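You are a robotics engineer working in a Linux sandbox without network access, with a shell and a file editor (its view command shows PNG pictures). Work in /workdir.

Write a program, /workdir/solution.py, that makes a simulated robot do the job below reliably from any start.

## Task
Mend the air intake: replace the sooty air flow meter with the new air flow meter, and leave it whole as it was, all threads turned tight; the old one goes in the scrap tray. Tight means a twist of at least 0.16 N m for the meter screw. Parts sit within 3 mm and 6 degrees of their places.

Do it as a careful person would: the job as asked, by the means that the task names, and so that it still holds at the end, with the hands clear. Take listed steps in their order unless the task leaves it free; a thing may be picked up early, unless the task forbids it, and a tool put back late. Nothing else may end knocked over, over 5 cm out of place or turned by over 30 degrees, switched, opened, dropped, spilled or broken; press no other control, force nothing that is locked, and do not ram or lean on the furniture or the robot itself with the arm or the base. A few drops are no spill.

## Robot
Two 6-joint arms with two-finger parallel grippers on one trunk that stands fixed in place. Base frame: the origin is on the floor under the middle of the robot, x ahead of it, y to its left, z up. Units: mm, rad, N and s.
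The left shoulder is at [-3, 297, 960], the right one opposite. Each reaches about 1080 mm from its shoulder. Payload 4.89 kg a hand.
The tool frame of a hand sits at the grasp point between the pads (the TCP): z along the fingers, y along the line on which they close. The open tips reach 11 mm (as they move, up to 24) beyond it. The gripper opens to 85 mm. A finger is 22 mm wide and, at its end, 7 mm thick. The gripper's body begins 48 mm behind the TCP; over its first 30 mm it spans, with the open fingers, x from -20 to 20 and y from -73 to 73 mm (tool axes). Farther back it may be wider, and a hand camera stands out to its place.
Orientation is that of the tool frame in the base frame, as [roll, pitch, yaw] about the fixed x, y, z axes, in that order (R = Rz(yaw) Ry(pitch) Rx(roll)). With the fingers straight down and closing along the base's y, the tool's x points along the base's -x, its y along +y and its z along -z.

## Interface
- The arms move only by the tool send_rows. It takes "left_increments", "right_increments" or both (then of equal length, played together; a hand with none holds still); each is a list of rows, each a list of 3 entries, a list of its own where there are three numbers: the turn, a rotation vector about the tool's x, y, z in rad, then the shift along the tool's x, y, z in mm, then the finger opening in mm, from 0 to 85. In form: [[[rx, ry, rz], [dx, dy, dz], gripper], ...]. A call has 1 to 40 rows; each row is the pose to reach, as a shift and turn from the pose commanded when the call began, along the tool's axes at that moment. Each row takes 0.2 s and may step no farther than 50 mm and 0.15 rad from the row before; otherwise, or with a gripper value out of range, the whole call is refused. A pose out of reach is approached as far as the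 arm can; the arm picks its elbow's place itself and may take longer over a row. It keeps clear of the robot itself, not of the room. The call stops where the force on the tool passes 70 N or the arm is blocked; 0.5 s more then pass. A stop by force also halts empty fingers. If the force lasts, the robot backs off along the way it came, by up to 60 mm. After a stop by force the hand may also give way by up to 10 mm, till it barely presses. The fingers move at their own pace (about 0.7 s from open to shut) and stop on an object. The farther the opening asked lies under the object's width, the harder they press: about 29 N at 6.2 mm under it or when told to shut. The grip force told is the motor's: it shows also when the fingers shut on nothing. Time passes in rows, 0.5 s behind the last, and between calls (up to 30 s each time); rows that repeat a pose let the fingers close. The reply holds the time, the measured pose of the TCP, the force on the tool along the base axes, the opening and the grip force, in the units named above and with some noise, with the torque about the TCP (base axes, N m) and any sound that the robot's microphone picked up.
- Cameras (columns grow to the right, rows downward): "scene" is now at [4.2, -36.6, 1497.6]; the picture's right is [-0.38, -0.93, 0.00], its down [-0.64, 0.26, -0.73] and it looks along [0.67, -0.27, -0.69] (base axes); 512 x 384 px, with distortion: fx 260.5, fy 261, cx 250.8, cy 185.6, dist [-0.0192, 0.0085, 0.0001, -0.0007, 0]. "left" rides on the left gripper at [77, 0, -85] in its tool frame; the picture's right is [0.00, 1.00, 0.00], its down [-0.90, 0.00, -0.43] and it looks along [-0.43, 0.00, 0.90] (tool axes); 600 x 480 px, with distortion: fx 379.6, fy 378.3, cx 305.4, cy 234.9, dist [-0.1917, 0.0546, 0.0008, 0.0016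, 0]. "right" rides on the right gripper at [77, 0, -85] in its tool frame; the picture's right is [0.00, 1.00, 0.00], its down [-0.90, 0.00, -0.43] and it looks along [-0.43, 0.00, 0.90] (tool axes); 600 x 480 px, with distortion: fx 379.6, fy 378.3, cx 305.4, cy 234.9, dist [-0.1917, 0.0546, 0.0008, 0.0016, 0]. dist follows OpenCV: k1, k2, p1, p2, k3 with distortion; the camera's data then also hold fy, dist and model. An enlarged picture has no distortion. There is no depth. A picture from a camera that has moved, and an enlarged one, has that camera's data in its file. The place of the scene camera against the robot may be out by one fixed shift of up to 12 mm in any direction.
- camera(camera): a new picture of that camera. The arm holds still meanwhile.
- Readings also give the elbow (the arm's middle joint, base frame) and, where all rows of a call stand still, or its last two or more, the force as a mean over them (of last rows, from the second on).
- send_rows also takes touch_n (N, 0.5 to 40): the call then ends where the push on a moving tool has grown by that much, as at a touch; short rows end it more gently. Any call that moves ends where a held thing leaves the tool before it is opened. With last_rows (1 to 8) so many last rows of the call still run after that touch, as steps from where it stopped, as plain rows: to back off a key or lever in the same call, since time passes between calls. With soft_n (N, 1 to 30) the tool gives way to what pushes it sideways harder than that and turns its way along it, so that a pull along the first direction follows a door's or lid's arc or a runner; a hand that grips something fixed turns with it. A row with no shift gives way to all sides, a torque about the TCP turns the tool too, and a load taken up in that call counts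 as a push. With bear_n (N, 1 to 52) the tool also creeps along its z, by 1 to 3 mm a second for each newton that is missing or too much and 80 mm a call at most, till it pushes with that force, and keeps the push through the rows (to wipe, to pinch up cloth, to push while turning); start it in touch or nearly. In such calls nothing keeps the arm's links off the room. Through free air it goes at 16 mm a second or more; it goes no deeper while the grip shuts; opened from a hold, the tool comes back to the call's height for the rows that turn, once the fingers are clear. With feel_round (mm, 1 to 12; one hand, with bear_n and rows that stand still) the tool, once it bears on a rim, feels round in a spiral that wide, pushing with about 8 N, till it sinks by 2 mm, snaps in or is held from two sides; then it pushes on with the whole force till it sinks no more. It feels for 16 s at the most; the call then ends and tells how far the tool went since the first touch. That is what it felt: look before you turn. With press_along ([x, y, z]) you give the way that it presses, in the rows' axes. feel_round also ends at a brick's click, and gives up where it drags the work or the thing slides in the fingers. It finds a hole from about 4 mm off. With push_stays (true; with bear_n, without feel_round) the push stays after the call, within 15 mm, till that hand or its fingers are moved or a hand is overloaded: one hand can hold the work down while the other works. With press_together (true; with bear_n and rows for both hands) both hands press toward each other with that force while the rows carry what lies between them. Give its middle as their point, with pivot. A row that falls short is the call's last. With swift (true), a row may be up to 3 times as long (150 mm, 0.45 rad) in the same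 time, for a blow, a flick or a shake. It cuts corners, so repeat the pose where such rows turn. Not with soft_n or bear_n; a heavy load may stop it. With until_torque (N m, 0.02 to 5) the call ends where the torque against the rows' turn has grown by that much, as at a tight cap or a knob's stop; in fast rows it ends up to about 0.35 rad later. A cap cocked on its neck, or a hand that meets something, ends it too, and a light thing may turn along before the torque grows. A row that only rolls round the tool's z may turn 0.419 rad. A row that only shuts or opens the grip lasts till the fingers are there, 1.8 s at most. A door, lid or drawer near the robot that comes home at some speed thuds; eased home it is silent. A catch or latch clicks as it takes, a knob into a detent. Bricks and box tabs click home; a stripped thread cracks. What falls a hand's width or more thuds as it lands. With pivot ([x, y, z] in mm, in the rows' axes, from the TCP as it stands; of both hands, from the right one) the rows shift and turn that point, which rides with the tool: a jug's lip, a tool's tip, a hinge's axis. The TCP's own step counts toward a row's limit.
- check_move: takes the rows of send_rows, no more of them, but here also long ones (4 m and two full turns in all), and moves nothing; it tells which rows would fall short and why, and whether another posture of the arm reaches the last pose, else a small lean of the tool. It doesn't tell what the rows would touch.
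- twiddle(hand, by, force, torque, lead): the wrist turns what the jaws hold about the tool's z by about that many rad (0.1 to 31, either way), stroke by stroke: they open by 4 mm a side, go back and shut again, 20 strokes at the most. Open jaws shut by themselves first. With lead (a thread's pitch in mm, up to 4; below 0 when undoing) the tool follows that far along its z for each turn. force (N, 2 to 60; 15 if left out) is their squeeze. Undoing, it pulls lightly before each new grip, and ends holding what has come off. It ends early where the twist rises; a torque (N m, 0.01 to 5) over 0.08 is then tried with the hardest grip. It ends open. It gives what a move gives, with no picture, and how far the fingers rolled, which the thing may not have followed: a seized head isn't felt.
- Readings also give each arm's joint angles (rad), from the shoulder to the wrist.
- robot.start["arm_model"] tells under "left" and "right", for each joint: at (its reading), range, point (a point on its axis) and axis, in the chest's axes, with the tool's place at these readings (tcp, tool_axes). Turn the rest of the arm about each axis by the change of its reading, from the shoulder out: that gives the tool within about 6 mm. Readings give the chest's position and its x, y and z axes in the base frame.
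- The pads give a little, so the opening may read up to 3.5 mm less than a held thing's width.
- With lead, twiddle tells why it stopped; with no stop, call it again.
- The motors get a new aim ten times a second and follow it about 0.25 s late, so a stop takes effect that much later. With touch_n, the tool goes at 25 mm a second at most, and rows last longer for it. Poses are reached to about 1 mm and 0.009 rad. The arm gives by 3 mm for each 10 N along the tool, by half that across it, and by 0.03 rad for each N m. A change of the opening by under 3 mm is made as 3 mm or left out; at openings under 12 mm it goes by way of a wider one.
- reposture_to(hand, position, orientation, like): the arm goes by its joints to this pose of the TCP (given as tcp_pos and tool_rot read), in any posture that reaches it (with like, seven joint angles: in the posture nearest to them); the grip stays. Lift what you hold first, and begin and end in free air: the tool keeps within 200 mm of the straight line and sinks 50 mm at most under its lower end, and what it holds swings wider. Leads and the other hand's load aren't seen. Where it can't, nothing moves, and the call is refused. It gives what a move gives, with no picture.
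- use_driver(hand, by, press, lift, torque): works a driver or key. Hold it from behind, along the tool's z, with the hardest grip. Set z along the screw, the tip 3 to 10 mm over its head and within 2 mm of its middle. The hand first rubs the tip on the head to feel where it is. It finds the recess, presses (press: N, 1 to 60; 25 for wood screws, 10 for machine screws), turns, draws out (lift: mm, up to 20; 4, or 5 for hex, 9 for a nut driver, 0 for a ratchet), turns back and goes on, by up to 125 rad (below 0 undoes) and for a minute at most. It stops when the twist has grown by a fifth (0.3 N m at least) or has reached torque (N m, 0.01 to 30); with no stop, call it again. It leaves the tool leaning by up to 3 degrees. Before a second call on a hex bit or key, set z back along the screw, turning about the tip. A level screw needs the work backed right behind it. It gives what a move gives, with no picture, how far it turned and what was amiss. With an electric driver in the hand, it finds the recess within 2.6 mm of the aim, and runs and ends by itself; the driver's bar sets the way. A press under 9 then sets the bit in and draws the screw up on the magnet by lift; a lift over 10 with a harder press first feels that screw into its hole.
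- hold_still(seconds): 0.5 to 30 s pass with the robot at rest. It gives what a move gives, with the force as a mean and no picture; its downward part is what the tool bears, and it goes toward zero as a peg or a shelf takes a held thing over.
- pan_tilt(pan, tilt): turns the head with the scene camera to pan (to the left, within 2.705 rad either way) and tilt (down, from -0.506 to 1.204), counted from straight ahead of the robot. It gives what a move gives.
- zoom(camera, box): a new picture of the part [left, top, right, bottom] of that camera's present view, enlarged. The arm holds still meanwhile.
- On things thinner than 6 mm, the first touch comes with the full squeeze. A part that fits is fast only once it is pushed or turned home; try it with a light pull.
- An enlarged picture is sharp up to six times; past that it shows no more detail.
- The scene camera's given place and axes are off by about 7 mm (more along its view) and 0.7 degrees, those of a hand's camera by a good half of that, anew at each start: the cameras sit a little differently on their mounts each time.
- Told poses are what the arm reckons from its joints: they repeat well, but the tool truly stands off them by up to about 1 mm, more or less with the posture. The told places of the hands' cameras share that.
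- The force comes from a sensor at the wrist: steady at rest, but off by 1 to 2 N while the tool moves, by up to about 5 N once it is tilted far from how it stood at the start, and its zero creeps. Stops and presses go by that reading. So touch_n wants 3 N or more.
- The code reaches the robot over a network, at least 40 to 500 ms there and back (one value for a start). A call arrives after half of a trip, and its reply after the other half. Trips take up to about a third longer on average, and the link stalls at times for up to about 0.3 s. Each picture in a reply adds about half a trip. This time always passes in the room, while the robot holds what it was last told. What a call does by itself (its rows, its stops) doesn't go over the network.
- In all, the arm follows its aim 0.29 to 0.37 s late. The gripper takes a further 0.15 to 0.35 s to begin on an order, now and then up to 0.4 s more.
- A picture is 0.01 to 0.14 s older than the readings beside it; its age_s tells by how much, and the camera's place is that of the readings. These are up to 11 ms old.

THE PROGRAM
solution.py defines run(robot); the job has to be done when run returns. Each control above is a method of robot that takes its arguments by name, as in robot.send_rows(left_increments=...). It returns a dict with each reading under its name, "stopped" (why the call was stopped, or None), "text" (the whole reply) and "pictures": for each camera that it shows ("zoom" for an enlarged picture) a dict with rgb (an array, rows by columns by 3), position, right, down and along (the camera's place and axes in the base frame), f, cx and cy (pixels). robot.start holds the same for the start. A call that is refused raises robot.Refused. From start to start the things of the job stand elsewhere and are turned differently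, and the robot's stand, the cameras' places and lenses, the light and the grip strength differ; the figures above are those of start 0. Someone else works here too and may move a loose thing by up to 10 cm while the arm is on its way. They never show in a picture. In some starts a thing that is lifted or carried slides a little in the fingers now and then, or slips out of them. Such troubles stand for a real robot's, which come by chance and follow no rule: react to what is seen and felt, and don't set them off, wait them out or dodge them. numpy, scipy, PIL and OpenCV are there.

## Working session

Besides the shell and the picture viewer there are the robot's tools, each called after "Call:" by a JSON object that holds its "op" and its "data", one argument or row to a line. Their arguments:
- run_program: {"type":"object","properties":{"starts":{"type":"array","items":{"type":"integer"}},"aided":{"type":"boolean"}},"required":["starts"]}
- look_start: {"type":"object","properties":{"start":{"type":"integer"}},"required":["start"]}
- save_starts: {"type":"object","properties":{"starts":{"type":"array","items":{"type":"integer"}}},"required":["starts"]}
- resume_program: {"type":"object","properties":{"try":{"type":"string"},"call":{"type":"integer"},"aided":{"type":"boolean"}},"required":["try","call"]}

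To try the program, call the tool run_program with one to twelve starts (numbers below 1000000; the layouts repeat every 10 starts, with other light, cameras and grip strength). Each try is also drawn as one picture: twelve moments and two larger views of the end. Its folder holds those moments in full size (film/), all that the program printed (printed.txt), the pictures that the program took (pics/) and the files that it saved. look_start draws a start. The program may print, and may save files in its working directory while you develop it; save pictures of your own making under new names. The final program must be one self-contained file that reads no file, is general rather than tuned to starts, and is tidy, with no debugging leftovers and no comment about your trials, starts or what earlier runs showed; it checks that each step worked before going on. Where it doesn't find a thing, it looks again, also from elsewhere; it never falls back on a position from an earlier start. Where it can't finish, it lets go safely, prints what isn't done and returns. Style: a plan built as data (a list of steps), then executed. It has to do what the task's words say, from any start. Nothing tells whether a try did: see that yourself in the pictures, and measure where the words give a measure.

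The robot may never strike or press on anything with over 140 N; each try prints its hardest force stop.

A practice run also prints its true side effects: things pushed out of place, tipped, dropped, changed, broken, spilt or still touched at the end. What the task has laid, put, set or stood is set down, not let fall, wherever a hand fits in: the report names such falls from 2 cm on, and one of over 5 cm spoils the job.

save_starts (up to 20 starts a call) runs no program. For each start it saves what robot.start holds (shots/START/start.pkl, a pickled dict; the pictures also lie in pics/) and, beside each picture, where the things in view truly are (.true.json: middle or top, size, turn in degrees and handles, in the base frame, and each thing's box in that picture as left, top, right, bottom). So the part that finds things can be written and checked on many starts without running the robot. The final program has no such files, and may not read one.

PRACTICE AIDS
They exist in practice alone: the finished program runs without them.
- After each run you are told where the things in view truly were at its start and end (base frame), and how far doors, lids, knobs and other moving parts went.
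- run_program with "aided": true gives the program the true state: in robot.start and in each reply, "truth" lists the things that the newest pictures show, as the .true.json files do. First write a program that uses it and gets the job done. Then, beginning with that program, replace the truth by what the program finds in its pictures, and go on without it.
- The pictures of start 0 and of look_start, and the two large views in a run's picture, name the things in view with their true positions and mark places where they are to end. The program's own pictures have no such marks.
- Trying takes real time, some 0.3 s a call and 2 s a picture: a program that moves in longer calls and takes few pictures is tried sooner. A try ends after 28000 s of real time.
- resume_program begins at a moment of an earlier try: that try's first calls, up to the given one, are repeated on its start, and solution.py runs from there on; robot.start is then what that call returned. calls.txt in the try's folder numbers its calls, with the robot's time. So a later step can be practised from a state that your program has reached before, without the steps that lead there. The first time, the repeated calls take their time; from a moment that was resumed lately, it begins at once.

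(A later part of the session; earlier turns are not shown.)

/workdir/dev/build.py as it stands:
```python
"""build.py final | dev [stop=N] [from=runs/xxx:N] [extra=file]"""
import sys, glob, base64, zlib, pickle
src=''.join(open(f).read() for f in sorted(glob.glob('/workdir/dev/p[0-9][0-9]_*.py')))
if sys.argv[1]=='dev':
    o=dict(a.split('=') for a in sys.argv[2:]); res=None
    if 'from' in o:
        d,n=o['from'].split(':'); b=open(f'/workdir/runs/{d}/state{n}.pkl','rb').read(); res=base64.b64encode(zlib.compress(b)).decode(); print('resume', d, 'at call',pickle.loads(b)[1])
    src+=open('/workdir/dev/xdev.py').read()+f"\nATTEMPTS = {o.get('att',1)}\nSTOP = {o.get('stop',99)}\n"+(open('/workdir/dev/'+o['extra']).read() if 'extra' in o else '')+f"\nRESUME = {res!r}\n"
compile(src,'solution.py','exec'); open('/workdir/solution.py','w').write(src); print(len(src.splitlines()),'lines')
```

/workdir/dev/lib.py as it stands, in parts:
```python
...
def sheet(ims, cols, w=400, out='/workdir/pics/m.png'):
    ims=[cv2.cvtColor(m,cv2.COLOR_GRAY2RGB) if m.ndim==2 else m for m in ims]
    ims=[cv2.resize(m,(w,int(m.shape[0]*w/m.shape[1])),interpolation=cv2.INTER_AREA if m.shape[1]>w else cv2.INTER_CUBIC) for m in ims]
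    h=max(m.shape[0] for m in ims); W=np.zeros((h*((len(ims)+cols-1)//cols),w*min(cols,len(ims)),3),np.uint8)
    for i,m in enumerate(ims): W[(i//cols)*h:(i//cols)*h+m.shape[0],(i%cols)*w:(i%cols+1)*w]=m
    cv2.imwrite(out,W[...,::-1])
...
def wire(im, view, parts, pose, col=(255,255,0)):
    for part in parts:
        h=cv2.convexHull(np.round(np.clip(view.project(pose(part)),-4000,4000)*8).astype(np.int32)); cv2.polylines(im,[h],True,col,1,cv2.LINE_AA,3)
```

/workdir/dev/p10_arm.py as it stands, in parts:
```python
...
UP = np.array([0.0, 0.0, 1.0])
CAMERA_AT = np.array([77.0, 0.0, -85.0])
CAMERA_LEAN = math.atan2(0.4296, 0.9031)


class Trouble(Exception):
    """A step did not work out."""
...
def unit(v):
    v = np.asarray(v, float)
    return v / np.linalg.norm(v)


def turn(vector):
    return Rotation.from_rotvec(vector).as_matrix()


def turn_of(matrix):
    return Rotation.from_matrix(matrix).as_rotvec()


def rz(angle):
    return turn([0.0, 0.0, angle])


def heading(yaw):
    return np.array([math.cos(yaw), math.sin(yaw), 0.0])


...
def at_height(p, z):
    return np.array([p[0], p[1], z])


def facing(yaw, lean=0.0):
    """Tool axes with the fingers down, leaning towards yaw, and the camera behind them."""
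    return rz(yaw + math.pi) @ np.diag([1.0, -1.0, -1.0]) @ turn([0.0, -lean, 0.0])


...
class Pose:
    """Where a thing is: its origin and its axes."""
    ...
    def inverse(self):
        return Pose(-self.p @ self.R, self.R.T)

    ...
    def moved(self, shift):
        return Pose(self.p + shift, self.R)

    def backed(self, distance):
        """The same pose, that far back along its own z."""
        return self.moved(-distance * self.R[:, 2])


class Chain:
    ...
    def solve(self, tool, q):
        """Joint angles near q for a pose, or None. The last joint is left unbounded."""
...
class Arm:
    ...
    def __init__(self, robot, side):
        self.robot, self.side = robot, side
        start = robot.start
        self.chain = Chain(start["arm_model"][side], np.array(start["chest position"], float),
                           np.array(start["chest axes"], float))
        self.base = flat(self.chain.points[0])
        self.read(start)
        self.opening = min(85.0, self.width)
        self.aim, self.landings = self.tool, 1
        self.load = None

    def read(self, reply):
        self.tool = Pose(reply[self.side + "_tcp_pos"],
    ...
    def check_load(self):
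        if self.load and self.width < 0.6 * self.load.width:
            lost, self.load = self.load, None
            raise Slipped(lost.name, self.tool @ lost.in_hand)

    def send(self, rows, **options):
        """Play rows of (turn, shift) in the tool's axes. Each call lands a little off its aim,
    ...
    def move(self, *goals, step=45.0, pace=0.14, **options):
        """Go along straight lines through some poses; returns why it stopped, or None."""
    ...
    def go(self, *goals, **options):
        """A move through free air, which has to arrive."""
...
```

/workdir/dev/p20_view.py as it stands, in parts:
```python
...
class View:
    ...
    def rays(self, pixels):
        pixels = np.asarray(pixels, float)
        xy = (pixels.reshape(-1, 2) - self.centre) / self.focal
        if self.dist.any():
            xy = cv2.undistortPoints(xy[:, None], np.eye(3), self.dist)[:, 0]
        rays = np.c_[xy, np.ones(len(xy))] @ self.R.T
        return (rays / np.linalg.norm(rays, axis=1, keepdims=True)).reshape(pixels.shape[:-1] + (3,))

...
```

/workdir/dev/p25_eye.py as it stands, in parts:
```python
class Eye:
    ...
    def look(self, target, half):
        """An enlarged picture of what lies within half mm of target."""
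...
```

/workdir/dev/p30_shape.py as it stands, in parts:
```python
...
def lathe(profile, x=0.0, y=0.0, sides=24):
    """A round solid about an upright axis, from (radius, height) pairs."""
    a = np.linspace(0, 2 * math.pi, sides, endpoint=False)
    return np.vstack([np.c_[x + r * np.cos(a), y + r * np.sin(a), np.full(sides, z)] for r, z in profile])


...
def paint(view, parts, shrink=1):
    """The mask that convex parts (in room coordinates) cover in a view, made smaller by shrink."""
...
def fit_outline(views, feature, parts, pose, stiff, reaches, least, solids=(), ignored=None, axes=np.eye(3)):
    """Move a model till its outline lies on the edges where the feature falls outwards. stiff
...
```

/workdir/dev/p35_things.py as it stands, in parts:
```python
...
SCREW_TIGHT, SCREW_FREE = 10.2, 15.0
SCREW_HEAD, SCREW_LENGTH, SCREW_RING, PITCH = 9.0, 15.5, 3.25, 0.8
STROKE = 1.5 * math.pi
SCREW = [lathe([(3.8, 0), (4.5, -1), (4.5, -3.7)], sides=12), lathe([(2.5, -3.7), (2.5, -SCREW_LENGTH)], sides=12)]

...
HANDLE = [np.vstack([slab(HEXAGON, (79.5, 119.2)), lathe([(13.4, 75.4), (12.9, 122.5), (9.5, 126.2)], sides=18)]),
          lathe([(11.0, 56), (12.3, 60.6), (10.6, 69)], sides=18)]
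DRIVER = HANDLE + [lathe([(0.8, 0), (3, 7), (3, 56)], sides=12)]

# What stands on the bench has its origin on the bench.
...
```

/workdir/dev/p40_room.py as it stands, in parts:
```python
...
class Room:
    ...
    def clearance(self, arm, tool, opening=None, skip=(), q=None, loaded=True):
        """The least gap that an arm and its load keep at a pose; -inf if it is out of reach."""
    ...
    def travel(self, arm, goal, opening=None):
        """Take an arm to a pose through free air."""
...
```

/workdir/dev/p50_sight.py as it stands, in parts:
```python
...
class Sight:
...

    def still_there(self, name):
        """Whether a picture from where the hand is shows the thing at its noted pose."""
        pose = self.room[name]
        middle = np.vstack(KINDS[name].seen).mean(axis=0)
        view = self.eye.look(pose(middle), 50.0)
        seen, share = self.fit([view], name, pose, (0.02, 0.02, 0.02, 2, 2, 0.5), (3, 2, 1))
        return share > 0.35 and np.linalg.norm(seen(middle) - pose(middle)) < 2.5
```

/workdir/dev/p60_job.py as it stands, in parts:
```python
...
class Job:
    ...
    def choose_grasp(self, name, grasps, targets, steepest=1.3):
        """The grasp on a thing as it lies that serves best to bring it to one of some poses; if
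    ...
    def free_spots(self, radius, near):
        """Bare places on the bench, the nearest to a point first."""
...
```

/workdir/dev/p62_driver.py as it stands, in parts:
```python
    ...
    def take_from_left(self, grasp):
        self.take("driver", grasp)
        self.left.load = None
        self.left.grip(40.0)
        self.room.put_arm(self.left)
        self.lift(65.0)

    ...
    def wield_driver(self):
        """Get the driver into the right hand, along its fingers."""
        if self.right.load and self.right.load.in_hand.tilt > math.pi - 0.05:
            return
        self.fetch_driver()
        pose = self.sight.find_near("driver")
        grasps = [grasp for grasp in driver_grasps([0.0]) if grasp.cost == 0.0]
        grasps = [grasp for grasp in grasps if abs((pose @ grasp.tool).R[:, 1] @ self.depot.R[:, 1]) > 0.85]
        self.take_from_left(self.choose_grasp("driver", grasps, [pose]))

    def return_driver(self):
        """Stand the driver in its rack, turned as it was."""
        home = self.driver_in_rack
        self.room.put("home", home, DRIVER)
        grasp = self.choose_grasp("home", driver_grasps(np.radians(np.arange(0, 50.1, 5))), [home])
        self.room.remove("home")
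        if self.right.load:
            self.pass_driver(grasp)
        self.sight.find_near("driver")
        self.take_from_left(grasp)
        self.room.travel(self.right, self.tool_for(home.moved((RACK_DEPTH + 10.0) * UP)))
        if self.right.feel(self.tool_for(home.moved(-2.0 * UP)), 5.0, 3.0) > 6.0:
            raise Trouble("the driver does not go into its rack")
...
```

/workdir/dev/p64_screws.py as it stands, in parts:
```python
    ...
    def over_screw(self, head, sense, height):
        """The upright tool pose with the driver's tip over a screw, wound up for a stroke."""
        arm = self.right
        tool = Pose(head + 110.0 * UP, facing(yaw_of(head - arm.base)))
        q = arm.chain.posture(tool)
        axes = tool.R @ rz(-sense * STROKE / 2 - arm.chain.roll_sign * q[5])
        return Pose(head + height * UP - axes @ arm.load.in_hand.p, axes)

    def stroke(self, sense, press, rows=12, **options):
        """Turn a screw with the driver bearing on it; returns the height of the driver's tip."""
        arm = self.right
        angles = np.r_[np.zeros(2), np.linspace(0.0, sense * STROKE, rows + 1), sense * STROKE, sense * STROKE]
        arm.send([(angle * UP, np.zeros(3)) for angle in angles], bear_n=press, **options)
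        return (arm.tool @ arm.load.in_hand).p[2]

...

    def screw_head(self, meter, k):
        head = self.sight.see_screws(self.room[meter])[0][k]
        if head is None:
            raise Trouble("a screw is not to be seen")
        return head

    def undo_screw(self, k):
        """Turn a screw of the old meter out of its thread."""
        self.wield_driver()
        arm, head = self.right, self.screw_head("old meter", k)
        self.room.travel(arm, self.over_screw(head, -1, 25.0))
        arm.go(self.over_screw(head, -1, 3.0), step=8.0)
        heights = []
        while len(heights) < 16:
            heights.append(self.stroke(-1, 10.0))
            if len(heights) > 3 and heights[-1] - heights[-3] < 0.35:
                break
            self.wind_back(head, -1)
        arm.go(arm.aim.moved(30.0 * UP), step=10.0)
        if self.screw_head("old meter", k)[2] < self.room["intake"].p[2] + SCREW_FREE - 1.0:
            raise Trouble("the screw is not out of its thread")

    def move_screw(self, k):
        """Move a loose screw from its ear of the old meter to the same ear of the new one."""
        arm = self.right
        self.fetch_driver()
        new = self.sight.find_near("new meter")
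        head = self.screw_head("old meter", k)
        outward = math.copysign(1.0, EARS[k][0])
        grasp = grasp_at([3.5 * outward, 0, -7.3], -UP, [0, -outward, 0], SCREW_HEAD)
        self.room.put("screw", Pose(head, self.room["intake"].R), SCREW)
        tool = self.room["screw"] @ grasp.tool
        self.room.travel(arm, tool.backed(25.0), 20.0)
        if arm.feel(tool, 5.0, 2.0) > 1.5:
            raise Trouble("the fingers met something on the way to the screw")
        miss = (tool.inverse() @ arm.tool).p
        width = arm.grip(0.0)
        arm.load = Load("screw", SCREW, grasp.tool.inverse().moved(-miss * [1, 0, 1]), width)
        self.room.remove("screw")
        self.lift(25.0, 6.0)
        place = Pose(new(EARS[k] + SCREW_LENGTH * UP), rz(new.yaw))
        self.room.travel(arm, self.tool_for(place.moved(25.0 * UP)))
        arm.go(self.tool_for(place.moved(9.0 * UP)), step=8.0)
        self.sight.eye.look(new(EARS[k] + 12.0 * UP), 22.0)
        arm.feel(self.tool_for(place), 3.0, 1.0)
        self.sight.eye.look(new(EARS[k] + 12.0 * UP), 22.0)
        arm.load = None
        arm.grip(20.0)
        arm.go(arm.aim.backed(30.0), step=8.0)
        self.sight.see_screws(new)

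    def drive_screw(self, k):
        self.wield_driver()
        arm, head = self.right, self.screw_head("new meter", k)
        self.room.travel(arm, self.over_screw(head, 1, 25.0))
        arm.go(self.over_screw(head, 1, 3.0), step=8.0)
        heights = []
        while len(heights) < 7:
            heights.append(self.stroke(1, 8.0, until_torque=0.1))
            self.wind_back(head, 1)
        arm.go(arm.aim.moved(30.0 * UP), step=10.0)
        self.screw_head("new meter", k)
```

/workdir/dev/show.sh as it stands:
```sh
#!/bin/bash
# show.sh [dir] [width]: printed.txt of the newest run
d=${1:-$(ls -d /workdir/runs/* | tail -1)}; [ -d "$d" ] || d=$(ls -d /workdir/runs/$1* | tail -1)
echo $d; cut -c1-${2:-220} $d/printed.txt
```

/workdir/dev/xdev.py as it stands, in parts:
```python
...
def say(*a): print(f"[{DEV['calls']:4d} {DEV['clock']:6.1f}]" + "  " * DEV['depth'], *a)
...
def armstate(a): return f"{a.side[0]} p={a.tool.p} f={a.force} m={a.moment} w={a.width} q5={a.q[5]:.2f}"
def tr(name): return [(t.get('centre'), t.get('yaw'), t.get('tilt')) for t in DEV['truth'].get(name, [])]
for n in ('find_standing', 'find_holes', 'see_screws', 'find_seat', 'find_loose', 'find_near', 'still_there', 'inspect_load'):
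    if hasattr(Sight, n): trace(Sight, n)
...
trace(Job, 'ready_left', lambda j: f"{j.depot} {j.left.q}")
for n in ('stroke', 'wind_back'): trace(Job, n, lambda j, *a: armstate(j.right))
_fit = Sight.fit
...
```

View /workdir/pics/m.png

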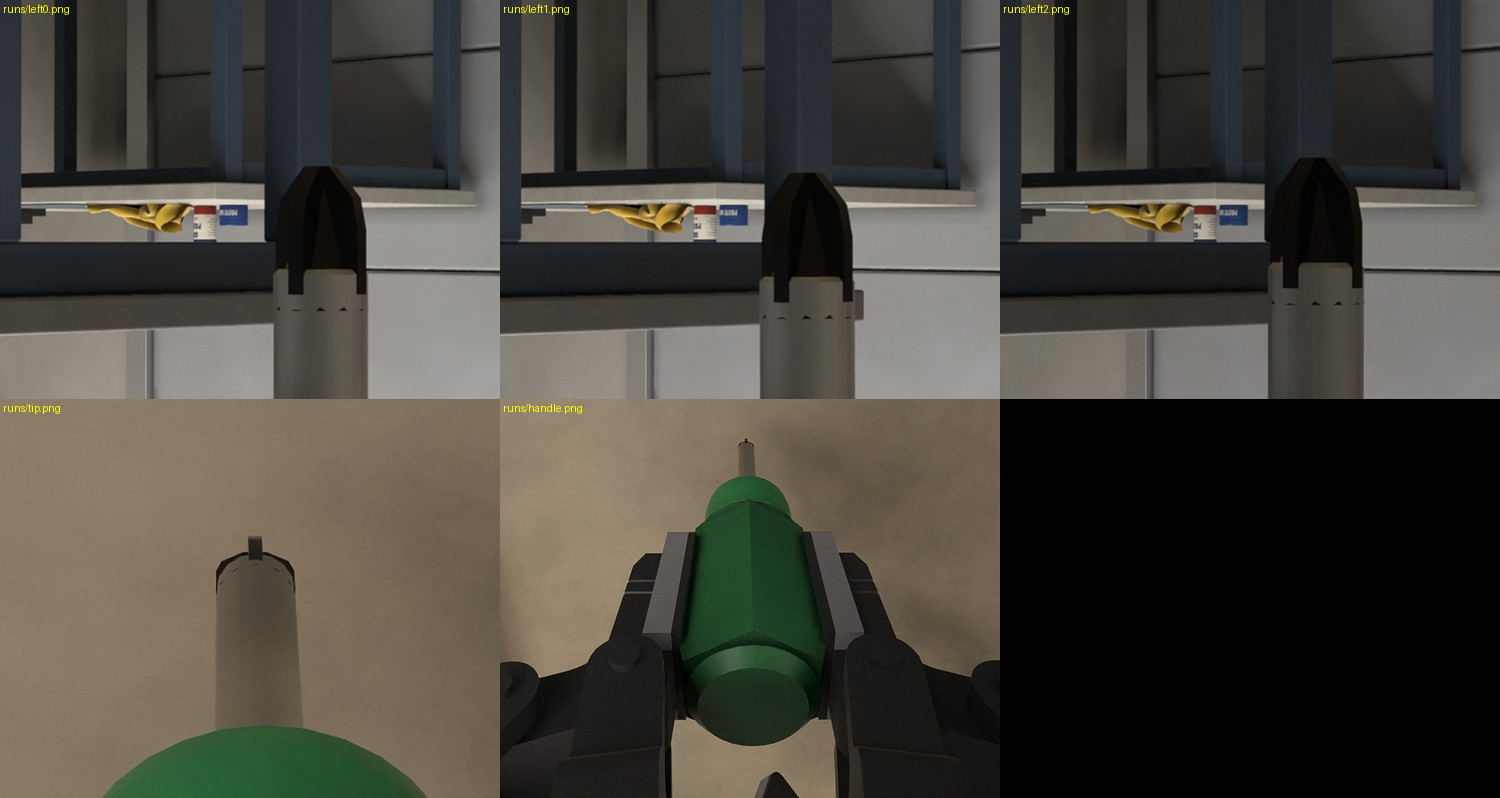

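```bash
cd /workdir/dev; cat > t13.py <<'E'
exec(open('lib.py').read())
d='/workdir/runs/019_start5/'
def ld(n):
    v=object.__new__(View); v.__dict__.update(pickle.load(open(d+n+'.pkl','rb'))); v.T=Pose(*v.tool); return v
A=[];b=[]
for k,u in enumerate((320.5,307,315.5)):
    v=ld(f'left{k}'); px=np.array([u*1.2,310*1.2]); ray=v.rays(px); n=unit(np.cross(ray,UP))
    # n.(T.p + R e - cam) + c = 0
    A.append([n@v.T.R[:,0], n@v.T.R[:,1],1]); b.append(-n@(v.T([0,0,96])-v.p))
print('tip xy from the left camera',np.linalg.solve(A,b))
h,t=ld('handle'),ld('tip')
ih=Pose([0,0,104.9],np.diag([-1,1,-1.]))
BL=[lathe([(2.7,6.6),(3,9),(3,56)],sides=16)]
for dx,dz,dth in ((0,0,0),(2,3,0.05),(-3,-3,-0.05),(0,6,0),(0,0,.12)):
    g=Pose([dx,0,dz],turn([0,dth,0]))@ih
    p,s=fit_outline([h],greenness,HANDLE,h.T@g,[0.01,0.15,0.03,5,0.5,5],(8,5,3,2,1,0.6),0.05,axes=h.T.R)
    r=h.T.inverse()@p; print('handle',r.p,turn_of(r.R@ih.R.T),s)
    cover=cv2.dilate(paint(t,[t.T(r(x)) for x in HANDLE]),np.ones((15,15),np.uint8))
    p2,s=fit_outline([t],darkness,BL,t.T@r,[0,0,0,2,2,0],(2,1,0.6,0.3),0.04,ignored=[cover],axes=t.T.R)
    r2=t.T.inverse()@p2; print('   tip',r2.p,s)
a=h.rgb.copy(); wire(a,h,HANDLE+BL,p); c=t.rgb.copy(); wire(c,t,BL,p2); sheet([a,c],2,700)
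E
python3 t13.py
```

```text
tip xy from the left camera [ 0.813  0.211 -3.804]
handle [  2.306  -0.157 106.11 ] [ 0.002  0.029 -0.012] 0.7971014492753623
   tip [  1.177   0.108 106.11 ] 1.0
handle [  2.364  -0.164 106.134] [ 0.002  0.03  -0.012] 0.8079710144927537
   tip [  0.956   0.116 106.134] 1.0
handle [  2.229  -0.135 106.057] [ 0.002  0.027 -0.011] 0.7978339350180506
   tip [  1.216   0.114 106.057] 1.0
handle [  2.328  -0.163 106.139] [ 0.002  0.029 -0.012] 0.7934782608695652
   tip [  0.958   0.115 106.139] 1.0
handle [  2.372  -0.15  106.112] [ 0.002  0.029 -0.012] 0.8079710144927537
   tip [  0.964   0.119 106.112] 1.0
```

View /workdir/pics/m.png

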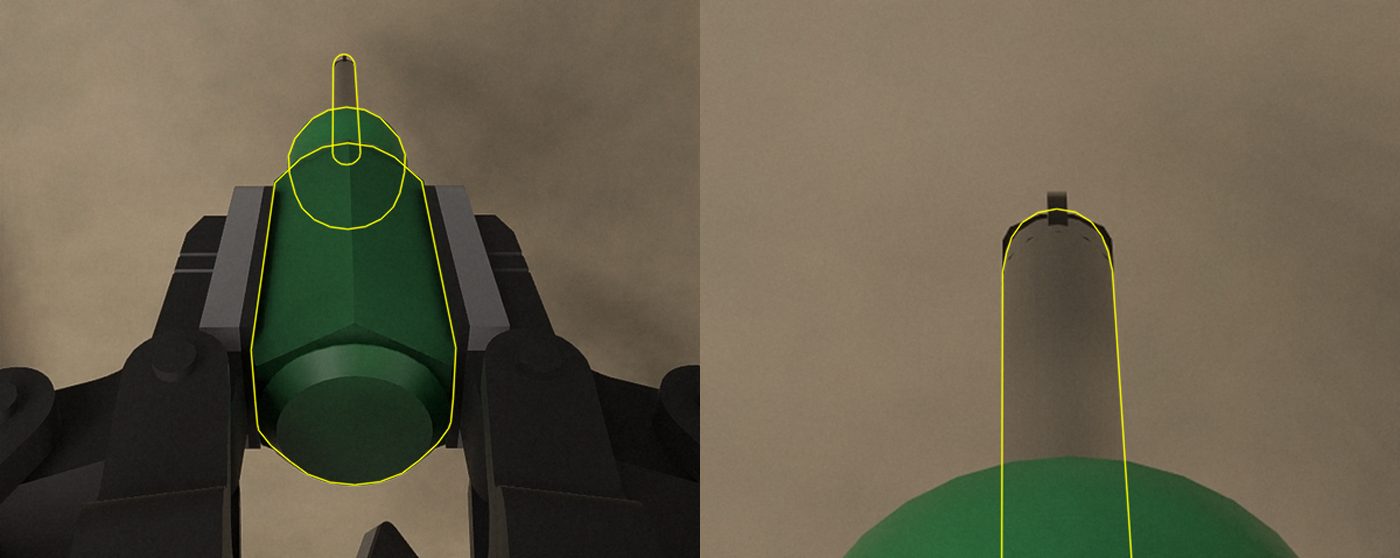

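```bash
cd /workdir/dev; cat > ed.py <<'E'
def sub(f,a,b):
    s=open('/workdir/dev/'+f).read(); assert s.count(a)==1,(f,s.count(a),a); open('/workdir/dev/'+f,'w').write(s.replace(a,b))
def between(f,a,b,new):
    s=open('/workdir/dev/'+f).read(); i=s.index(a); j=s.index(b,i) if b else len(s); open('/workdir/dev/'+f,'w').write(s[:i]+new+s[j:])
E
python3 - <<'E'
from ed import *
sub('p10_arm.py','''        if not reply["stopped"] and not options.get("bear_n") and np.linalg.norm(off) < 1.6 \\
                and np.linalg.norm(twist) < 0.025:
''','''        if reply["stopped"]:
            return reply
        if "bear_n" in options:
            self.aim, self.landings = aim.backed(-(off - GIVE * self.force) @ aim.R[:, 2]), landings
        elif np.linalg.norm(off) < 1.6 and np.linalg.norm(twist) < 0.025:
''')
sub('p10_arm.py','CAMERA_LEAN = math.atan2(0.4296, 0.9031)\n','GIVE = 0.3  # mm that an arm gives along the tool for each N\n')
sub('p35_things.py','''DRIVER = HANDLE + [lathe([(0.8, 0), (3, 7), (3, 56)], sides=12)]
''','''SHANK = [lathe([(2.8, 6.6), (3, 7.5), (3, 56)], sides=16)]
DRIVER = HANDLE + [lathe([(0.8, 0), (3, 7), (3, 56)], sides=12)]
''')
between('p50_sight.py','    def still_there',None,open('p50_sight.py').read().split('    def still_there')[1].join(['    def still_there',''])+'''
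    def inspect_driver(self):
        """Measure how the driver sits in the fingers: roughly by its handle, then by the end of its shank."""
        tool, load = self.arm.tool, self.arm.load
        pose = tool @ load.in_hand
        view = self.eye.look(pose(90.0 * UP), 45.0)
        pose, share = fit_outline([view], greenness, HANDLE, pose, [0.01, 0.15, 0.01, 5, 0.5, 5], (8, 5, 3, 2, 1, 0.6), 0.05,
                                  axes=tool.R)
        if share < 0.5:
            raise Trouble("the driver is not to be seen in the fingers")
        view = self.eye.look(pose(8.0 * UP), 14.0)
        handle = cv2.dilate(paint(view, [pose(part) for part in HANDLE]), np.ones((21, 21), np.uint8))
        fine, share = fit_outline([view], darkness, SHANK, pose, [0, 0, 0, 2, 2, 0], (2.5, 1.5, 0.8, 0.4), 0.04,
                                  ignored=[handle], axes=tool.R)
        load.in_hand = tool.inverse() @ (fine if share > 0.4 else pose)
        return load.in_hand, share
''')
between('p64_screws.py','    def stroke','    def screw_head','''    def roll_rows(self, angles, start=Pose(np.zeros(3))):
        """Rows that roll the tool about the driver's tip, from a pose given in the tool's axes."""
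        tip = self.right.load.in_hand.p
        poses = [start @ Pose(tip - rz(angle) @ tip, rz(angle)) for angle in angles]
        return [(turn_of(pose.R), pose.p) for pose in poses]

    def stroke(self, head, sense, press, angle=STROKE, rows=12, **options):
        """Set the driver's tip into a screw and turn it; returns the height of the tip."""
        arm = self.right
        start = arm.aim.inverse() @ self.over_screw(at_height(head, (arm.aim @ arm.load.in_hand).p[2]), sense, -3.0)
        angles = np.r_[np.zeros(2), np.linspace(0.0, sense * angle, rows + 1), sense * angle, sense * angle]
        arm.send(self.roll_rows(angles, start), bear_n=press, **options)
        return (arm.tool @ arm.load.in_hand).p[2]

    def wind_back(self, sense):
        """Draw the driver out of the recess and turn it back for the next stroke."""
        arm = self.right
        angle = -sense * STROKE / 2 - arm.chain.roll_sign * arm.q[5]
        angles = np.r_[0.0, np.linspace(0.0, angle, math.ceil(abs(angle) / 0.4) + 1)]
        arm.send(self.roll_rows(angles, Pose(-8.5 * UP)))

''')
sub('p64_screws.py','''self.stroke(-1, 10.0)''','''self.stroke(head, -1, 10.0)''')
sub('p64_screws.py','''self.wind_back(head, -1)''','''self.wind_back(-1)''')
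sub('p64_screws.py','''self.stroke(1, 8.0,''','''self.stroke(head, 1, 8.0,''')
sub('p64_screws.py','''self.wind_back(head, 1)''','''self.wind_back(1)''')
sub('p64_screws.py','''        if self.screw_head("old meter", k)[2] < self.room["intake"].p[2] + SCREW_FREE - 1.0:
            raise Trouble("the screw is not out of its thread")
''','')
sub('p62_driver.py','''        self.take_from_left(self.choose_grasp("driver", grasps, [pose]))
''','''        self.take_from_left(self.choose_grasp("driver", grasps, [pose]))
        self.inspect_driver()

    def inspect_driver(self):
        """Look at the held driver against the bare bench."""
        arm = self.right
        for spot in self.free_spots(45.0, (self.depot.p + self.room["stand"].p) / 2)[:20]:
            for yaw in arm.tool.yaw + math.pi + np.radians([0, 45, -45, 90, -90, 180]):
                tool = Pose(spot + 150.0 * UP - 17.0 * heading(yaw), facing(yaw))
                if self.room.clearance(arm, tool) > 20.0:
                    self.room.travel(arm, tool)
                    return self.sight.inspect_driver()
        raise Trouble("there is no bare place over which to look at the driver")
''')
sub('xdev.py',"'inspect_load'","'inspect_load', 'inspect_driver'")
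E
cat > x2.py <<'E'
def extra(job):
    R = job.right
    job.inspect_driver()
    head = job.screw_head('old meter', 0)
    job.room.travel(R, job.over_screw(head, -1, 25.0)); R.go(job.over_screw(head, -1, 4.0), step=8.0)
    job.stroke(head, -1, 10.0, angle=0.1, rows=1)
    def step(a, n=1):
        r = R.send(job.roll_rows(list(np.linspace(0, a, n + 1)[1:]) + [a, a]), bear_n=10.0); say(f'{a:+.2f}', armstate(R), [l for l in r['text'].split('\n') if 'sound' in l or 'heard' in l])
    for k in range(16): step(-0.15)
    for k in range(34): step(0.1)
E
python3 build.py dev stop=7 from=019_start5:7 extra=x2.py
```

```text
resume 019_start5 at call 73
1944 lines
```

Call:
{"op": "resume_program", "data": {
  "try": "runs/019_start5",
  "call": 73,
  "aided": true
}}

```text
start 5: the program ran to its end; ended at 279 s after 60 calls; force stops 0; side effects: meter driver is still touched; picture: runs/020_start5/film.png
truly, at the start (base frame, mm): new air flow meter middle [517.0, -116.0, 757.0], turned -26.0 degrees; meter screw middle [799.0, -248.0, 837.0], turned -45.0 degrees; meter screw middle [822.0, -294.0, 837.0], turned -45.0 degrees; sooty air flow meter middle [816.0, -265.0, 822.0], turned -45.0 degrees; scrap tray top [902.0, -478.0, 744.0], turned -45.0 degrees; meter stand middle [626.0, -110.0, 765.0], turned -45.0 degrees
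truly, at the end (base frame, mm): new air flow meter middle [603.0, -139.0, 777.0], turned -165.0 degrees; meter screw middle [799.0, -248.0, 837.0], turned -45.0 degrees; meter screw middle [822.0, -294.0, 837.0], turned -45.0 degrees; sooty air flow meter middle [816.0, -265.0, 822.0], turned -45.0 degrees; scrap tray top [902.0, -478.0, 744.0], turned -45.0 degrees; green screwdriver middle [796.0, -249.0, 905.0], turned -141.0 degrees; meter stand middle [626.0, -110.0, 765.0], turned -45.0 degrees; leaflet middle [1043.0, -117.0, 873.0], turned -47.0 degrees; tool stand middle [1001.0, -384.0, 770.0], turned -27.0 degrees; scrap tray middle [902.0, -478.0, 752.0], turned -45.0 degrees
3] f=[-0.9  0.6 10.3] m=[-0.04  0.13  0.  ] w=26.9 q5=0.96 []
[ 111  244.9] +0.10 r p=[ 799.2 -248.9  948.3] f=[-1.4  0.2  8.6] m=[-0.06  0.08  0.01] w=26.9 q5=1.06 []
[ 112  246.5] +0.10 r p=[ 799.1 -248.9  948.3] f=[-1.8  0.2 10.7] m=[-0.05  0.07 -0.03] w=26.9 q5=1.16 []
[ 113  248.1] +0.10 r p=[ 798.9 -249.   948.3] f=[-1.3  0.2 10.7] m=[-0.04  0.15  0.01] w=26.9 q5=1.25 []
[ 114  249.7] +0.10 r p=[ 798.8 -248.9  948.3] f=[-1.1  0.4 10.5] m=[-0.1   0.19  0.02] w=26.9 q5=1.36 []
[ 115  251.2] +0.10 r p=[ 798.8 -248.9  948.3] f=[-0.7 -0.2  8.2] m=[ 0.02  0.18 -0.02] w=26.9 q5=1.46 []
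[ 116  252.8] +0.10 r p=[ 798.7 -248.9  948.3] f=[-1.5  0.7  8.9] m=[-0.09  0.08 -0.01] w=26.9 q5=1.56 []
[ 117  254.4] +0.10 r p=[ 798.6 -248.9  948.2] f=[-1.1 -0.4 10.1] m=[ 0.04  0.18 -0.01] w=26.9 q5=1.66 []
[ 118  256.0] +0.10 r p=[ 798.5 -248.8  948.2] f=[-1.5  0.   8.6] m=[-0.01  0.06 -0.02] w=26.9 q5=1.76 []
[ 119  257.6] +0.10 r p=[ 798.5 -248.8  948.2] f=[-1.3 -0.3  8.2] m=[0.05 0.06 0.  ] w=26.9 q5=1.86 []
[ 120  259.2] +0.10 r p=[ 798.4 -248.9  948.2] f=[-1.4  0.   9.5] m=[0.07 0.04 0.02] w=26.9 q5=1.96 []
[ 121  260.8] +0.10 r p=[ 798.  -248.8  948. ] f=[-1.   0.1 10.6] m=[-0.01  0.22  0.01] w=26.9 q5=2.06 []
[ 122  262.4] +0.10 r p=[ 797.8 -249.   948. ] f=[-1.8 -0.3 10.8] m=[ 0.04  0.15 -0.01] w=26.9 q5=2.15 []
[ 123  264.0] +0.10 r p=[ 797.7 -248.9  948. ] f=[-0.8 -1.   8.1] m=[0.1  0.17 0.13] w=26.9 q5=2.25 []
[ 124  265.5] +0.10 r p=[ 797.7 -248.8  948. ] f=[-1.6 -0.6  8.5] m=[0.04 0.07 0.21] w=26.9 q5=2.35 []
[ 125  267.1] +0.10 r p=[ 797.6 -248.7  948. ] f=[-1.4 -0.1  8.1] m=[-0.02  0.05  0.26] w=26.9 q5=2.45 []
[ 126  268.6] +0.10 r p=[ 797.6 -248.5  947.9] f=[-1.2 -0.2  7.9] m=[-0.04  0.08  1.09] w=26.9 q5=2.52 []
[ 127  270.2] +0.10 r p=[ 797.4 -248.4  948.2] f=[-1.2 -0.2  8.2] m=[-0.03  0.14  1.39] w=27.9 q5=2.62 []
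[ 128  271.8] +0.10 r p=[ 798.6 -248.4  947.8] f=[0.5 0.6 9.8] m=[ 0.01 -0.02  1.32] w=29.2 q5=2.72 []
[ 129  273.4] +0.10 r p=[ 798.1 -248.7  947.7] f=[1.7 0.3 9.1] m=[-0.06 -0.1   1.18] w=30.0 q5=2.81 []
[ 130  275.0] +0.10 r p=[ 798.1 -248.4  947.6] f=[-0.2 -0.2 10.1] m=[-0.23 -0.15  1.09] w=30.9 q5=2.92 []
[ 131  276.6] +0.10 r p=[ 798.5 -248.5  947.5] f=[ 0.9 -0.3  9.4] m=[-0.25 -0.15  0.93] w=30.9 q5=3.03 []
[ 132  277.8] +0.10 r p=[ 798.4 -248.8  947.5] f=[-0.1  1.4  9.5] m=[-0.09 -0.07  0.94] w=30.9 q5=3.03 []
[ 133  279.0] +0.10 r p=[ 798.4 -249.1  947.4] f=[-0.1  1.4  9.7] m=[-0.06 -0.05  0.91] w=30.9 q5=3.03 []
[ 133  279.0] end
```

```bash
/workdir/dev/show.sh
```

```text
/workdir/runs/020_start5
[  76  178.1] inspect_driver [] -> [P([  0.95   0.22 105.52] y180.0 t178.7), 0.97]  
[  80  189.4] see_screws [P([ 813.12 -269.41  835.92] y-44.9 t0.0)] -> [[[ 798.97 -248.26  846.9 ], [ 822.3  -294.06  846.82]], [V, V]]  
[  83  200.6] stroke [[ 798.97 -248.26  846.9 ], -1, 10.00] -> 842.68 r p=[ 797.9 -248.7  948.2] f=[-1.5 -0.2  8.9] m=[-0.05  0.12 -0.27] w=26.9 q5=2.26 
[  84  202.2] -0.15 r p=[ 797.9 -248.8  948.2] f=[-1.4 -0.2 10.3] m=[ 0.    0.08 -0.17] w=26.9 q5=2.11 []
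[  85  203.8] -0.15 r p=[ 798.  -248.9  948.2] f=[-1.2  0.1 10.6] m=[-0.06  0.12 -0.1 ] w=26.9 q5=1.96 []
[  86  205.3] -0.15 r p=[ 798.1 -248.9  948.3] f=[-1.2  0.2  8.8] m=[-0.09  0.04 -0.03] w=26.9 q5=1.80 []
[  87  206.9] -0.15 r p=[ 798.2 -249.   948.3] f=[-1.2 -0.6  8.7] m=[ 0.04  0.05 -0.02] w=26.9 q5=1.66 []
[  88  208.5] -0.15 r p=[ 798.2 -249.   948.3] f=[-1.4 -0.4 10.5] m=[0.01 0.1  0.  ] w=26.9 q5=1.51 []
[  89  210.1] -0.15 r p=[ 798.3 -249.   948.3] f=[-1.4 -0.4  9.5] m=[ 0.01  0.08 -0.01] w=26.9 q5=1.36 []
[  90  211.6] -0.15 r p=[ 798.4 -249.   948.3] f=[-1.4 -0.3 10.8] m=[ 0.    0.11 -0.02] w=26.9 q5=1.21 []
[  91  213.2] -0.15 r p=[ 798.7 -248.9  948.3] f=[-1.8 -0.5 10.5] m=[ 0.03  0.04 -0.03] w=26.9 q5=1.06 []
[  92  214.8] -0.15 r p=[ 798.8 -248.9  948.4] f=[-1.1  0.2  9. ] m=[-0.06  0.07 -0.01] w=26.9 q5=0.90 []
[  93  216.4] -0.15 r p=[ 798.9 -248.9  948.4] f=[-1.3  0.2 10.4] m=[-0.1   0.13 -0.02] w=26.9 q5=0.75 []
[  94  218.0] -0.15 r p=[ 799.  -248.8  948.4] f=[-1.2 -0.2  8.1] m=[-0.02  0.07 -0.02] w=26.9 q5=0.61 []
[  95  219.6] -0.15 r p=[ 799.1 -248.7  948.4] f=[-2.2  0.5 10.2] m=[-0.14 -0.01 -0.02] w=26.9 q5=0.46 []
[  96  221.2] -0.15 r p=[ 799.1 -248.6  948.4] f=[-2.4 -0.7 10.7] m=[ 0.06  0.   -0.03] w=26.9 q5=0.31 []
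[  97  222.8] -0.15 r p=[ 799.2 -248.5  948.5] f=[-0.8 -0.4  8.4] m=[ 0.02  0.14 -0.02] w=26.9 q5=0.16 []
[  98  224.3] -0.15 r p=[ 799.2 -248.4  948.5] f=[-1.4 -0.4 10.3] m=[0.01 0.13 0.  ] w=26.9 q5=0.01 []
[  99  226.0] -0.15 r p=[ 799.3 -248.4  948.5] f=[-0.9 -0.2  8.1] m=[ 0.    0.14 -0.03] w=26.9 q5=-0.14 []
[ 100  227.6] +0.10 r p=[ 799.2 -248.4  948.5] f=[-1.5 -0.1 10.5] m=[-0.06  0.11  0.01] w=26.9 q5=-0.04 []
[ 101  229.1] +0.10 r p=[ 799.2 -248.4  948.5] f=[-1.6 -0.1  8.7] m=[-0.04  0.02  0.01] w=26.9 q5=0.06 []
[ 102  230.7] +0.10 r p=[ 799.2 -248.4  948.4] f=[-1.  -0.7  8.2] m=[0.06 0.11 0.01] w=26.9 q5=0.15 []
[ 103  232.2] +0.10 r p=[ 799.2 -248.3  948.4] f=[-0.9 -0.6  8.6] m=[ 0.05  0.09 -0.01] w=26.9 q5=0.26 []
[ 104  233.8] +0.10 r p=[ 799.2 -248.3  948.4] f=[-1.9 -0.2  8.3] m=[ 0.01 -0.02  0.  ] w=26.9 q5=0.36 []
[ 105  235.4] +0.10 r p=[ 799.6 -248.4  948.4] f=[-0.9  0.2  8.1] m=[-0.06  0.11  0.01] w=26.9 q5=0.46 []
[ 106  237.0] +0.10 r p=[ 799.4 -248.8  948.4] f=[-1.7 -0.1  8.6] m=[-0.04 -0.02  0.  ] w=26.9 q5=0.56 []
[ 107  238.6] +0.10 r p=[ 799.4 -248.8  948.4] f=[-1.   0.   8.2] m=[-0.05  0.1   0.  ] w=26.9 q5=0.66 []
[ 108  240.2] +0.10 r p=[ 799.4 -248.8  948.4] f=[-1.4 -0.2 11.5] m=[ 0.02  0.19 -0.01] w=26.9 q5=0.76 []
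[ 109  241.8] +0.10 r p=[ 799.4 -248.8  948.4] f=[-2.1  0.1 11.1] m=[-0.03  0.04  0.02] w=26.9 q5=0.85 []
[ 110  243.4] +0.10 r p=[ 799.2 -248.9  948.3] f=[-0.9  0.6 10.3] m=[-0.04  0.13  0.  ] w=26.9 q5=0.96 []
[ 111  244.9] +0.10 r p=[ 799.2 -248.9  948.3] f=[-1.4  0.2  8.6] m=[-0.06  0.08  0.01] w=26.9 q5=1.06 []
[ 112  246.5] +0.10 r p=[ 799.1 -248.9  948.3] f=[-1.8  0.2 10.7] m=[-0.05  0.07 -0.03] w=26.9 q5=1.16 []
[ 113  248.1] +0.10 r p=[ 798.9 -249.   948.3] f=[-1.3  0.2 10.7] m=[-0.04  0.15  0.01] w=26.9 q5=1.25 []
[ 114  249.7] +0.10 r p=[ 798.8 -248.9  948.3] f=[-1.1  0.4 10.5] m=[-0.1   0.19  0.02] w=26.9 q5=1.36 []
[ 115  251.2] +0.10 r p=[ 798.8 -248.9  948.3] f=[-0.7 -0.2  8.2] m=[ 0.02  0.18 -0.02] w=26.9 q5=1.46 []
[ 116  252.8] +0.10 r p=[ 798.7 -248.9  948.3] f=[-1.5  0.7  8.9] m=[-0.09  0.08 -0.01] w=26.9 q5=1.56 []
[ 117  254.4] +0.10 r p=[ 798.6 -248.9  948.2] f=[-1.1 -0.4 10.1] m=[ 0.04  0.18 -0.01] w=26.9 q5=1.66 []
[ 118  256.0] +0.10 r p=[ 798.5 -248.8  948.2] f=[-1.5  0.   8.6] m=[-0.01  0.06 -0.02] w=26.9 q5=1.76 []
[ 119  257.6] +0.10 r p=[ 798.5 -248.8  948.2] f=[-1.3 -0.3  8.2] m=[0.05 0.06 0.  ] w=26.9 q5=1.86 []
[ 120  259.2] +0.10 r p=[ 798.4 -248.9  948.2] f=[-1.4  0.   9.5] m=[0.07 0.04 0.02] w=26.9 q5=1.96 []
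[ 121  260.8] +0.10 r p=[ 798.  -248.8  948. ] f=[-1.   0.1 10.6] m=[-0.01  0.22  0.01] w=26.9 q5=2.06 []
[ 122  262.4] +0.10 r p=[ 797.8 -249.   948. ] f=[-1.8 -0.3 10.8] m=[ 0.04  0.15 -0.01] w=26.9 q5=2.15 []
[ 123  264.0] +0.10 r p=[ 797.7 -248.9  948. ] f=[-0.8 -1.   8.1] m=[0.1  0.17 0.13] w=26.9 q5=2.25 []
[ 124  265.5] +0.10 r p=[ 797.7 -248.8  948. ] f=[-1.6 -0.6  8.5] m=[0.04 0.07 0.21] w=26.9 q5=2.35 []
[ 125  267.1] +0.10 r p=[ 797.6 -248.7  948. ] f=[-1.4 -0.1  8.1] m=[-0.02  0.05  0.26] w=26.9 q5=2.45 []
[ 126  268.6] +0.10 r p=[ 797.6 -248.5  947.9] f=[-1.2 -0.2  7.9] m=[-0.04  0.08  1.09] w=26.9 q5=2.52 []
[ 127  270.2] +0.10 r p=[ 797.4 -248.4  948.2] f=[-1.2 -0.2  8.2] m=[-0.03  0.14  1.39] w=27.9 q5=2.62 []
[ 128  271.8] +0.10 r p=[ 798.6 -248.4  947.8] f=[0.5 0.6 9.8] m=[ 0.01 -0.02  1.32] w=29.2 q5=2.72 []
[ 129  273.4] +0.10 r p=[ 798.1 -248.7  947.7] f=[1.7 0.3 9.1] m=[-0.06 -0.1   1.18] w=30.0 q5=2.81 []
[ 130  275.0] +0.10 r p=[ 798.1 -248.4  947.6] f=[-0.2 -0.2 10.1] m=[-0.23 -0.15  1.09] w=30.9 q5=2.92 []
[ 131  276.6] +0.10 r p=[ 798.5 -248.5  947.5] f=[ 0.9 -0.3  9.4] m=[-0.25 -0.15  0.93] w=30.9 q5=3.03 []
[ 132  277.8] +0.10 r p=[ 798.4 -248.8  947.5] f=[-0.1  1.4  9.5] m=[-0.09 -0.07  0.94] w=30.9 q5=3.03 []
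[ 133  279.0] +0.10 r p=[ 798.4 -249.1  947.4] f=[-0.1  1.4  9.7] m=[-0.06 -0.05  0.91] w=30.9 q5=3.03 []
[ 133  279.0] end
```

```bash
cd /workdir/dev; python3 - <<'E'
from ed import *
between('p64_screws.py','    def undo_screw','    def move_screw','''    def set_driver(self, meter, k, sense):
        """Bring the driver's tip close over a screw; returns the place of its head."""
        self.wield_driver()
        head = self.screw_head(meter, k)
        self.room.travel(self.right, self.over_screw(head, sense, 25.0))
        self.right.go(self.over_screw(head, sense, 4.0), step=8.0)
        return head

    def undo_screw(self, k):
        """Turn a screw of the old meter till it rises no more."""
        arm, flange = self.right, self.room["intake"].p[2]
        head, heights = self.set_driver("old meter", k, -1), []
        try:
            while len(heights) < 16:
                heights.append(self.stroke(head, -1, 10.0, until_torque=0.7) - flange + RECESS)
                if heights[-1] < max(heights) - 2.5 or abs(arm.moment[2]) > 0.4:
                    raise Trouble("the driver came off the screw")
                if len(heights) > 2 and heights[-1] - heights[-2] < 0.25:
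                    if heights[-1] > SCREW_FREE - 1.5 and (len(heights) > 8 or heights[-1] - heights[-3] < 0.4):
                        return
                    if heights[-1] - heights[-3] < 0.1:
                        break
                self.wind_back(-1)
            raise Trouble("the screw does not turn out")
        finally:
            arm.move(arm.aim.moved(30.0 * UP), step=10.0)

''')
between('p64_screws.py','    def drive_screw',None,'''    def drive_screw(self, k):
        """Turn a screw of the new meter down, and then tight."""
        arm, flange = self.right, self.room["intake"].p[2]
        head, heights = self.set_driver("new meter", k, 1), []
        try:
            while len(heights) < 16:
                near = not heights or heights[-1] < SCREW_TIGHT + 1.8
                heights.append(self.stroke(head, 1, 8.0, rows=24 if near else 12, until_torque=0.08) - flange + RECESS)
                if arm.stopped and self.tighten():
                    if abs((arm.tool @ arm.load.in_hand).p[2] - flange + RECESS - SCREW_TIGHT) > 1.8:
                        raise Trouble("the screw is tight, but not down")
                    return
                if len(heights) > 4 and abs(heights[-1] - heights[-4]) < 0.4:
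                    break
                self.wind_back(1)
            raise Trouble("the screw does not turn in")
        finally:
            arm.move(arm.aim.moved(30.0 * UP), step=10.0)

    def tighten(self):
        """Turn on in small steps till the twist is well over what is asked."""
        arm = self.right
        for _ in range(14):
            if arm.chain.roll_sign * arm.q[5] > 2.95:
                break
            arm.send(self.roll_rows([0.04] * 4), bear_n=10.0)
            if arm.moment[2] > 1.6 * TIGHT:
                return True
        return False
''')
sub('p35_things.py','STROKE = 1.5 * math.pi\n','RECESS, STROKE, TIGHT = 3.4, 1.5 * math.pi, 0.16\n')
sub('p10_arm.py','''        self.aim, self.landings = self.tool, 1
        self.check_load()
''','''        self.aim, self.landings, self.stopped = self.tool, 1, reply["stopped"]
        self.check_load()
''')
sub('p10_arm.py','''        self.load = None

''','''        self.load = self.stopped = None

''')
sub('p62_driver.py','''        if self.right.load and self.right.load.in_hand.tilt > math.pi - 0.05:
            return
''','''        if self.right.load and self.right.load.in_hand.tilt > math.pi - 0.2:
            self.inspect_driver()
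            if np.linalg.norm(self.right.load.in_hand.p[:2]) < 3.0:
                return
''')
sub('xdev.py',"for n in ('stroke', 'wind_back'):","for n in ('stroke', 'tighten'):")
E
python3 build.py dev from=019_start5:7
```

```text
resume 019_start5 at call 73
1967 lines
```

Call:
{"op": "resume_program", "data": {
  "try": "runs/019_start5",
  "call": 73,
  "aided": true
}}

```text
start 5: the program ran to its end; ended at 416 s after 72 calls; force stops 0; side effects: meter driver is still touched; meter screw is still touched; picture: runs/021_start5/film.png
truly, at the start (base frame, mm): new air flow meter middle [517.0, -116.0, 757.0], turned -26.0 degrees; meter screw middle [799.0, -248.0, 837.0], turned -45.0 degrees; meter screw middle [822.0, -294.0, 837.0], turned -45.0 degrees; sooty air flow meter middle [816.0, -265.0, 822.0], turned -45.0 degrees; scrap tray top [902.0, -478.0, 744.0], turned -45.0 degrees; meter stand middle [626.0, -110.0, 765.0], turned -45.0 degrees
truly, at the end (base frame, mm): new air flow meter middle [603.0, -139.0, 777.0], turned -165.0 degrees; meter screw middle [799.0, -248.0, 917.0], turned -137.0 degrees; meter screw middle [823.0, -293.0, 842.0], turned -139.0 degrees; sooty air flow meter middle [816.0, -265.0, 822.0], turned -45.0 degrees; scrap tray top [902.0, -478.0, 744.0], turned -45.0 degrees; green screwdriver middle [451.0, 39.0, 869.0], turned 60.0 degrees; meter stand middle [626.0, -110.0, 765.0], turned -45.0 degrees; leaflet middle [1043.0, -117.0, 873.0], turned -47.0 degrees; tool stand middle [1001.0, -384.0, 770.0], turned -27.0 degrees; scrap tray middle [902.0, -478.0, 752.0], turned -45.0 degrees
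0.01] w=26.9 q5=-2.35 
[ 120  340.6] stroke [[ 822.46 -294.12  846.59], -1, 10.00] -> 845.21 r p=[ 821.5 -293.5  951.7] f=[-1.3 -0.1  8.3] m=[-0.09  0.04 -0.05] w=26.9 q5=-2.35 
[ 122  349.3] stroke [[ 822.46 -294.12  846.59], -1, 10.00] -> 845.71 r p=[ 821.7 -293.   952.2] f=[-1.4  0.8  7.8] m=[-0.12  0.11 -0.02] w=26.9 q5=-2.35 
[ 124  357.8] stroke [[ 822.46 -294.12  846.59], -1, 10.00] -> 846.31 r p=[ 822.  -293.3  952.8] f=[-2.2  0.3  7.9] m=[-0.04  0.   -0.02] w=26.9 q5=-2.35 
[ 126  366.5] stroke [[ 822.46 -294.12  846.59], -1, 10.00] -> 846.41 r p=[ 821.9 -293.3  952.9] f=[-1.2  0.1 10.3] m=[-0.02  0.11 -0.02] w=26.9 q5=-2.35 
[ 127  368.1] ==== 9 move the first screw to the new meter
[ 127  368.1]   place_for_load [[P([451.08  40.26 805.92] y-180.0 t0.0), P([451.08  40.26 805.92] y-120.0 t0.0), P([451.08  40.26 805.92] y-60.0 t0.0), P([451.08  40.26 805.92] y0.0 t0.0)..6], 1.70] -> P([451.08  40.26 805.92] y60.0 t0.0)  
[ 129  376.5]   feel [P([450.    37.9  912.39] y-120.0 t177.9), 6.00, 5.00] -> -0.19 r p=[450.3  37.4 912.2] f=[-0.9  0.1 -0.1] m=[-0.02 -0.13 -0.02] w=26.9 q5=-0.42 
[ 130  378.4]   grip [0.00] -> 5.70 l p=[451.2  47.8 846.4] f=[ 1.1 -2.  -2.9] m=[-0.33 -0.23 -0.08] w=5.7 q5=-1.47 
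[ 131  380.1]     grip [40.90] -> 40.70 r p=[450.4  37.5 912.2] f=[-0.7  0.4  1. ] m=[-0.06 -0.09 -0.01] w=40.7 q5=-0.41 
[ 132  382.1]   let_go [] -> None  
[ 132  382.1] pass_driver [] -> None  
[ 136  391.5] find_near [new meter] -> P([ 601.05 -134.79  791.43] y-165.2 t0.5)  
[ 136  391.5]      shares [0.81]
[ 140  400.2] see_screws [P([ 813.12 -269.41  835.92] y-44.9 t0.0)] -> [[[ 799.25 -247.98  850.98], [ 822.65 -294.08  850.81]], [V, V]]  
[ 142  409.1] feel [P([ 796.77 -245.51  867.64] y135.1 t180.0), 5.00, 2.00] -> 0.17 r p=[ 796.8 -246.   867.8] f=[-0.2  0.5  0.8] m=[-0.07 -0.04  0.  ] w=19.5 q5=0.84 
[ 143  410.6] grip [0.00] -> 9.20 r p=[ 796.8 -246.   867.9] f=[-0.4  0.7  1.1] m=[-0.1  -0.08 -0.01] w=9.2 q5=0.84 
[ 144  412.6] feel [P([ 796.78 -245.72  892.74] y135.0 t179.9), 6.00, 5.00] -> -0.06 r p=[ 796.8 -246.   892.8] f=[-0.5  0.4  0.1] m=[-0.06 -0.07 -0.02] w=9.2 q5=0.84 
move the first screw to the new meter: the right arm cannot reach [ 629. -132.  849.]
[ 145  415.5]   feel [P([ 796.79 -245.79  942.75] y135.0 t179.9), 20.00, 5.00] -> -0.25 r p=[ 796.1 -245.8  943. ] f=[ 0.3  0.6 -0.1] m=[-0.06  0.02 -0.03] w=9.2 q5=0.84 
[ 145  415.5] recover [] -> None  
[ 145  415.5] FAILED move the first screw to the new meter
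[ 145  415.5] end
```

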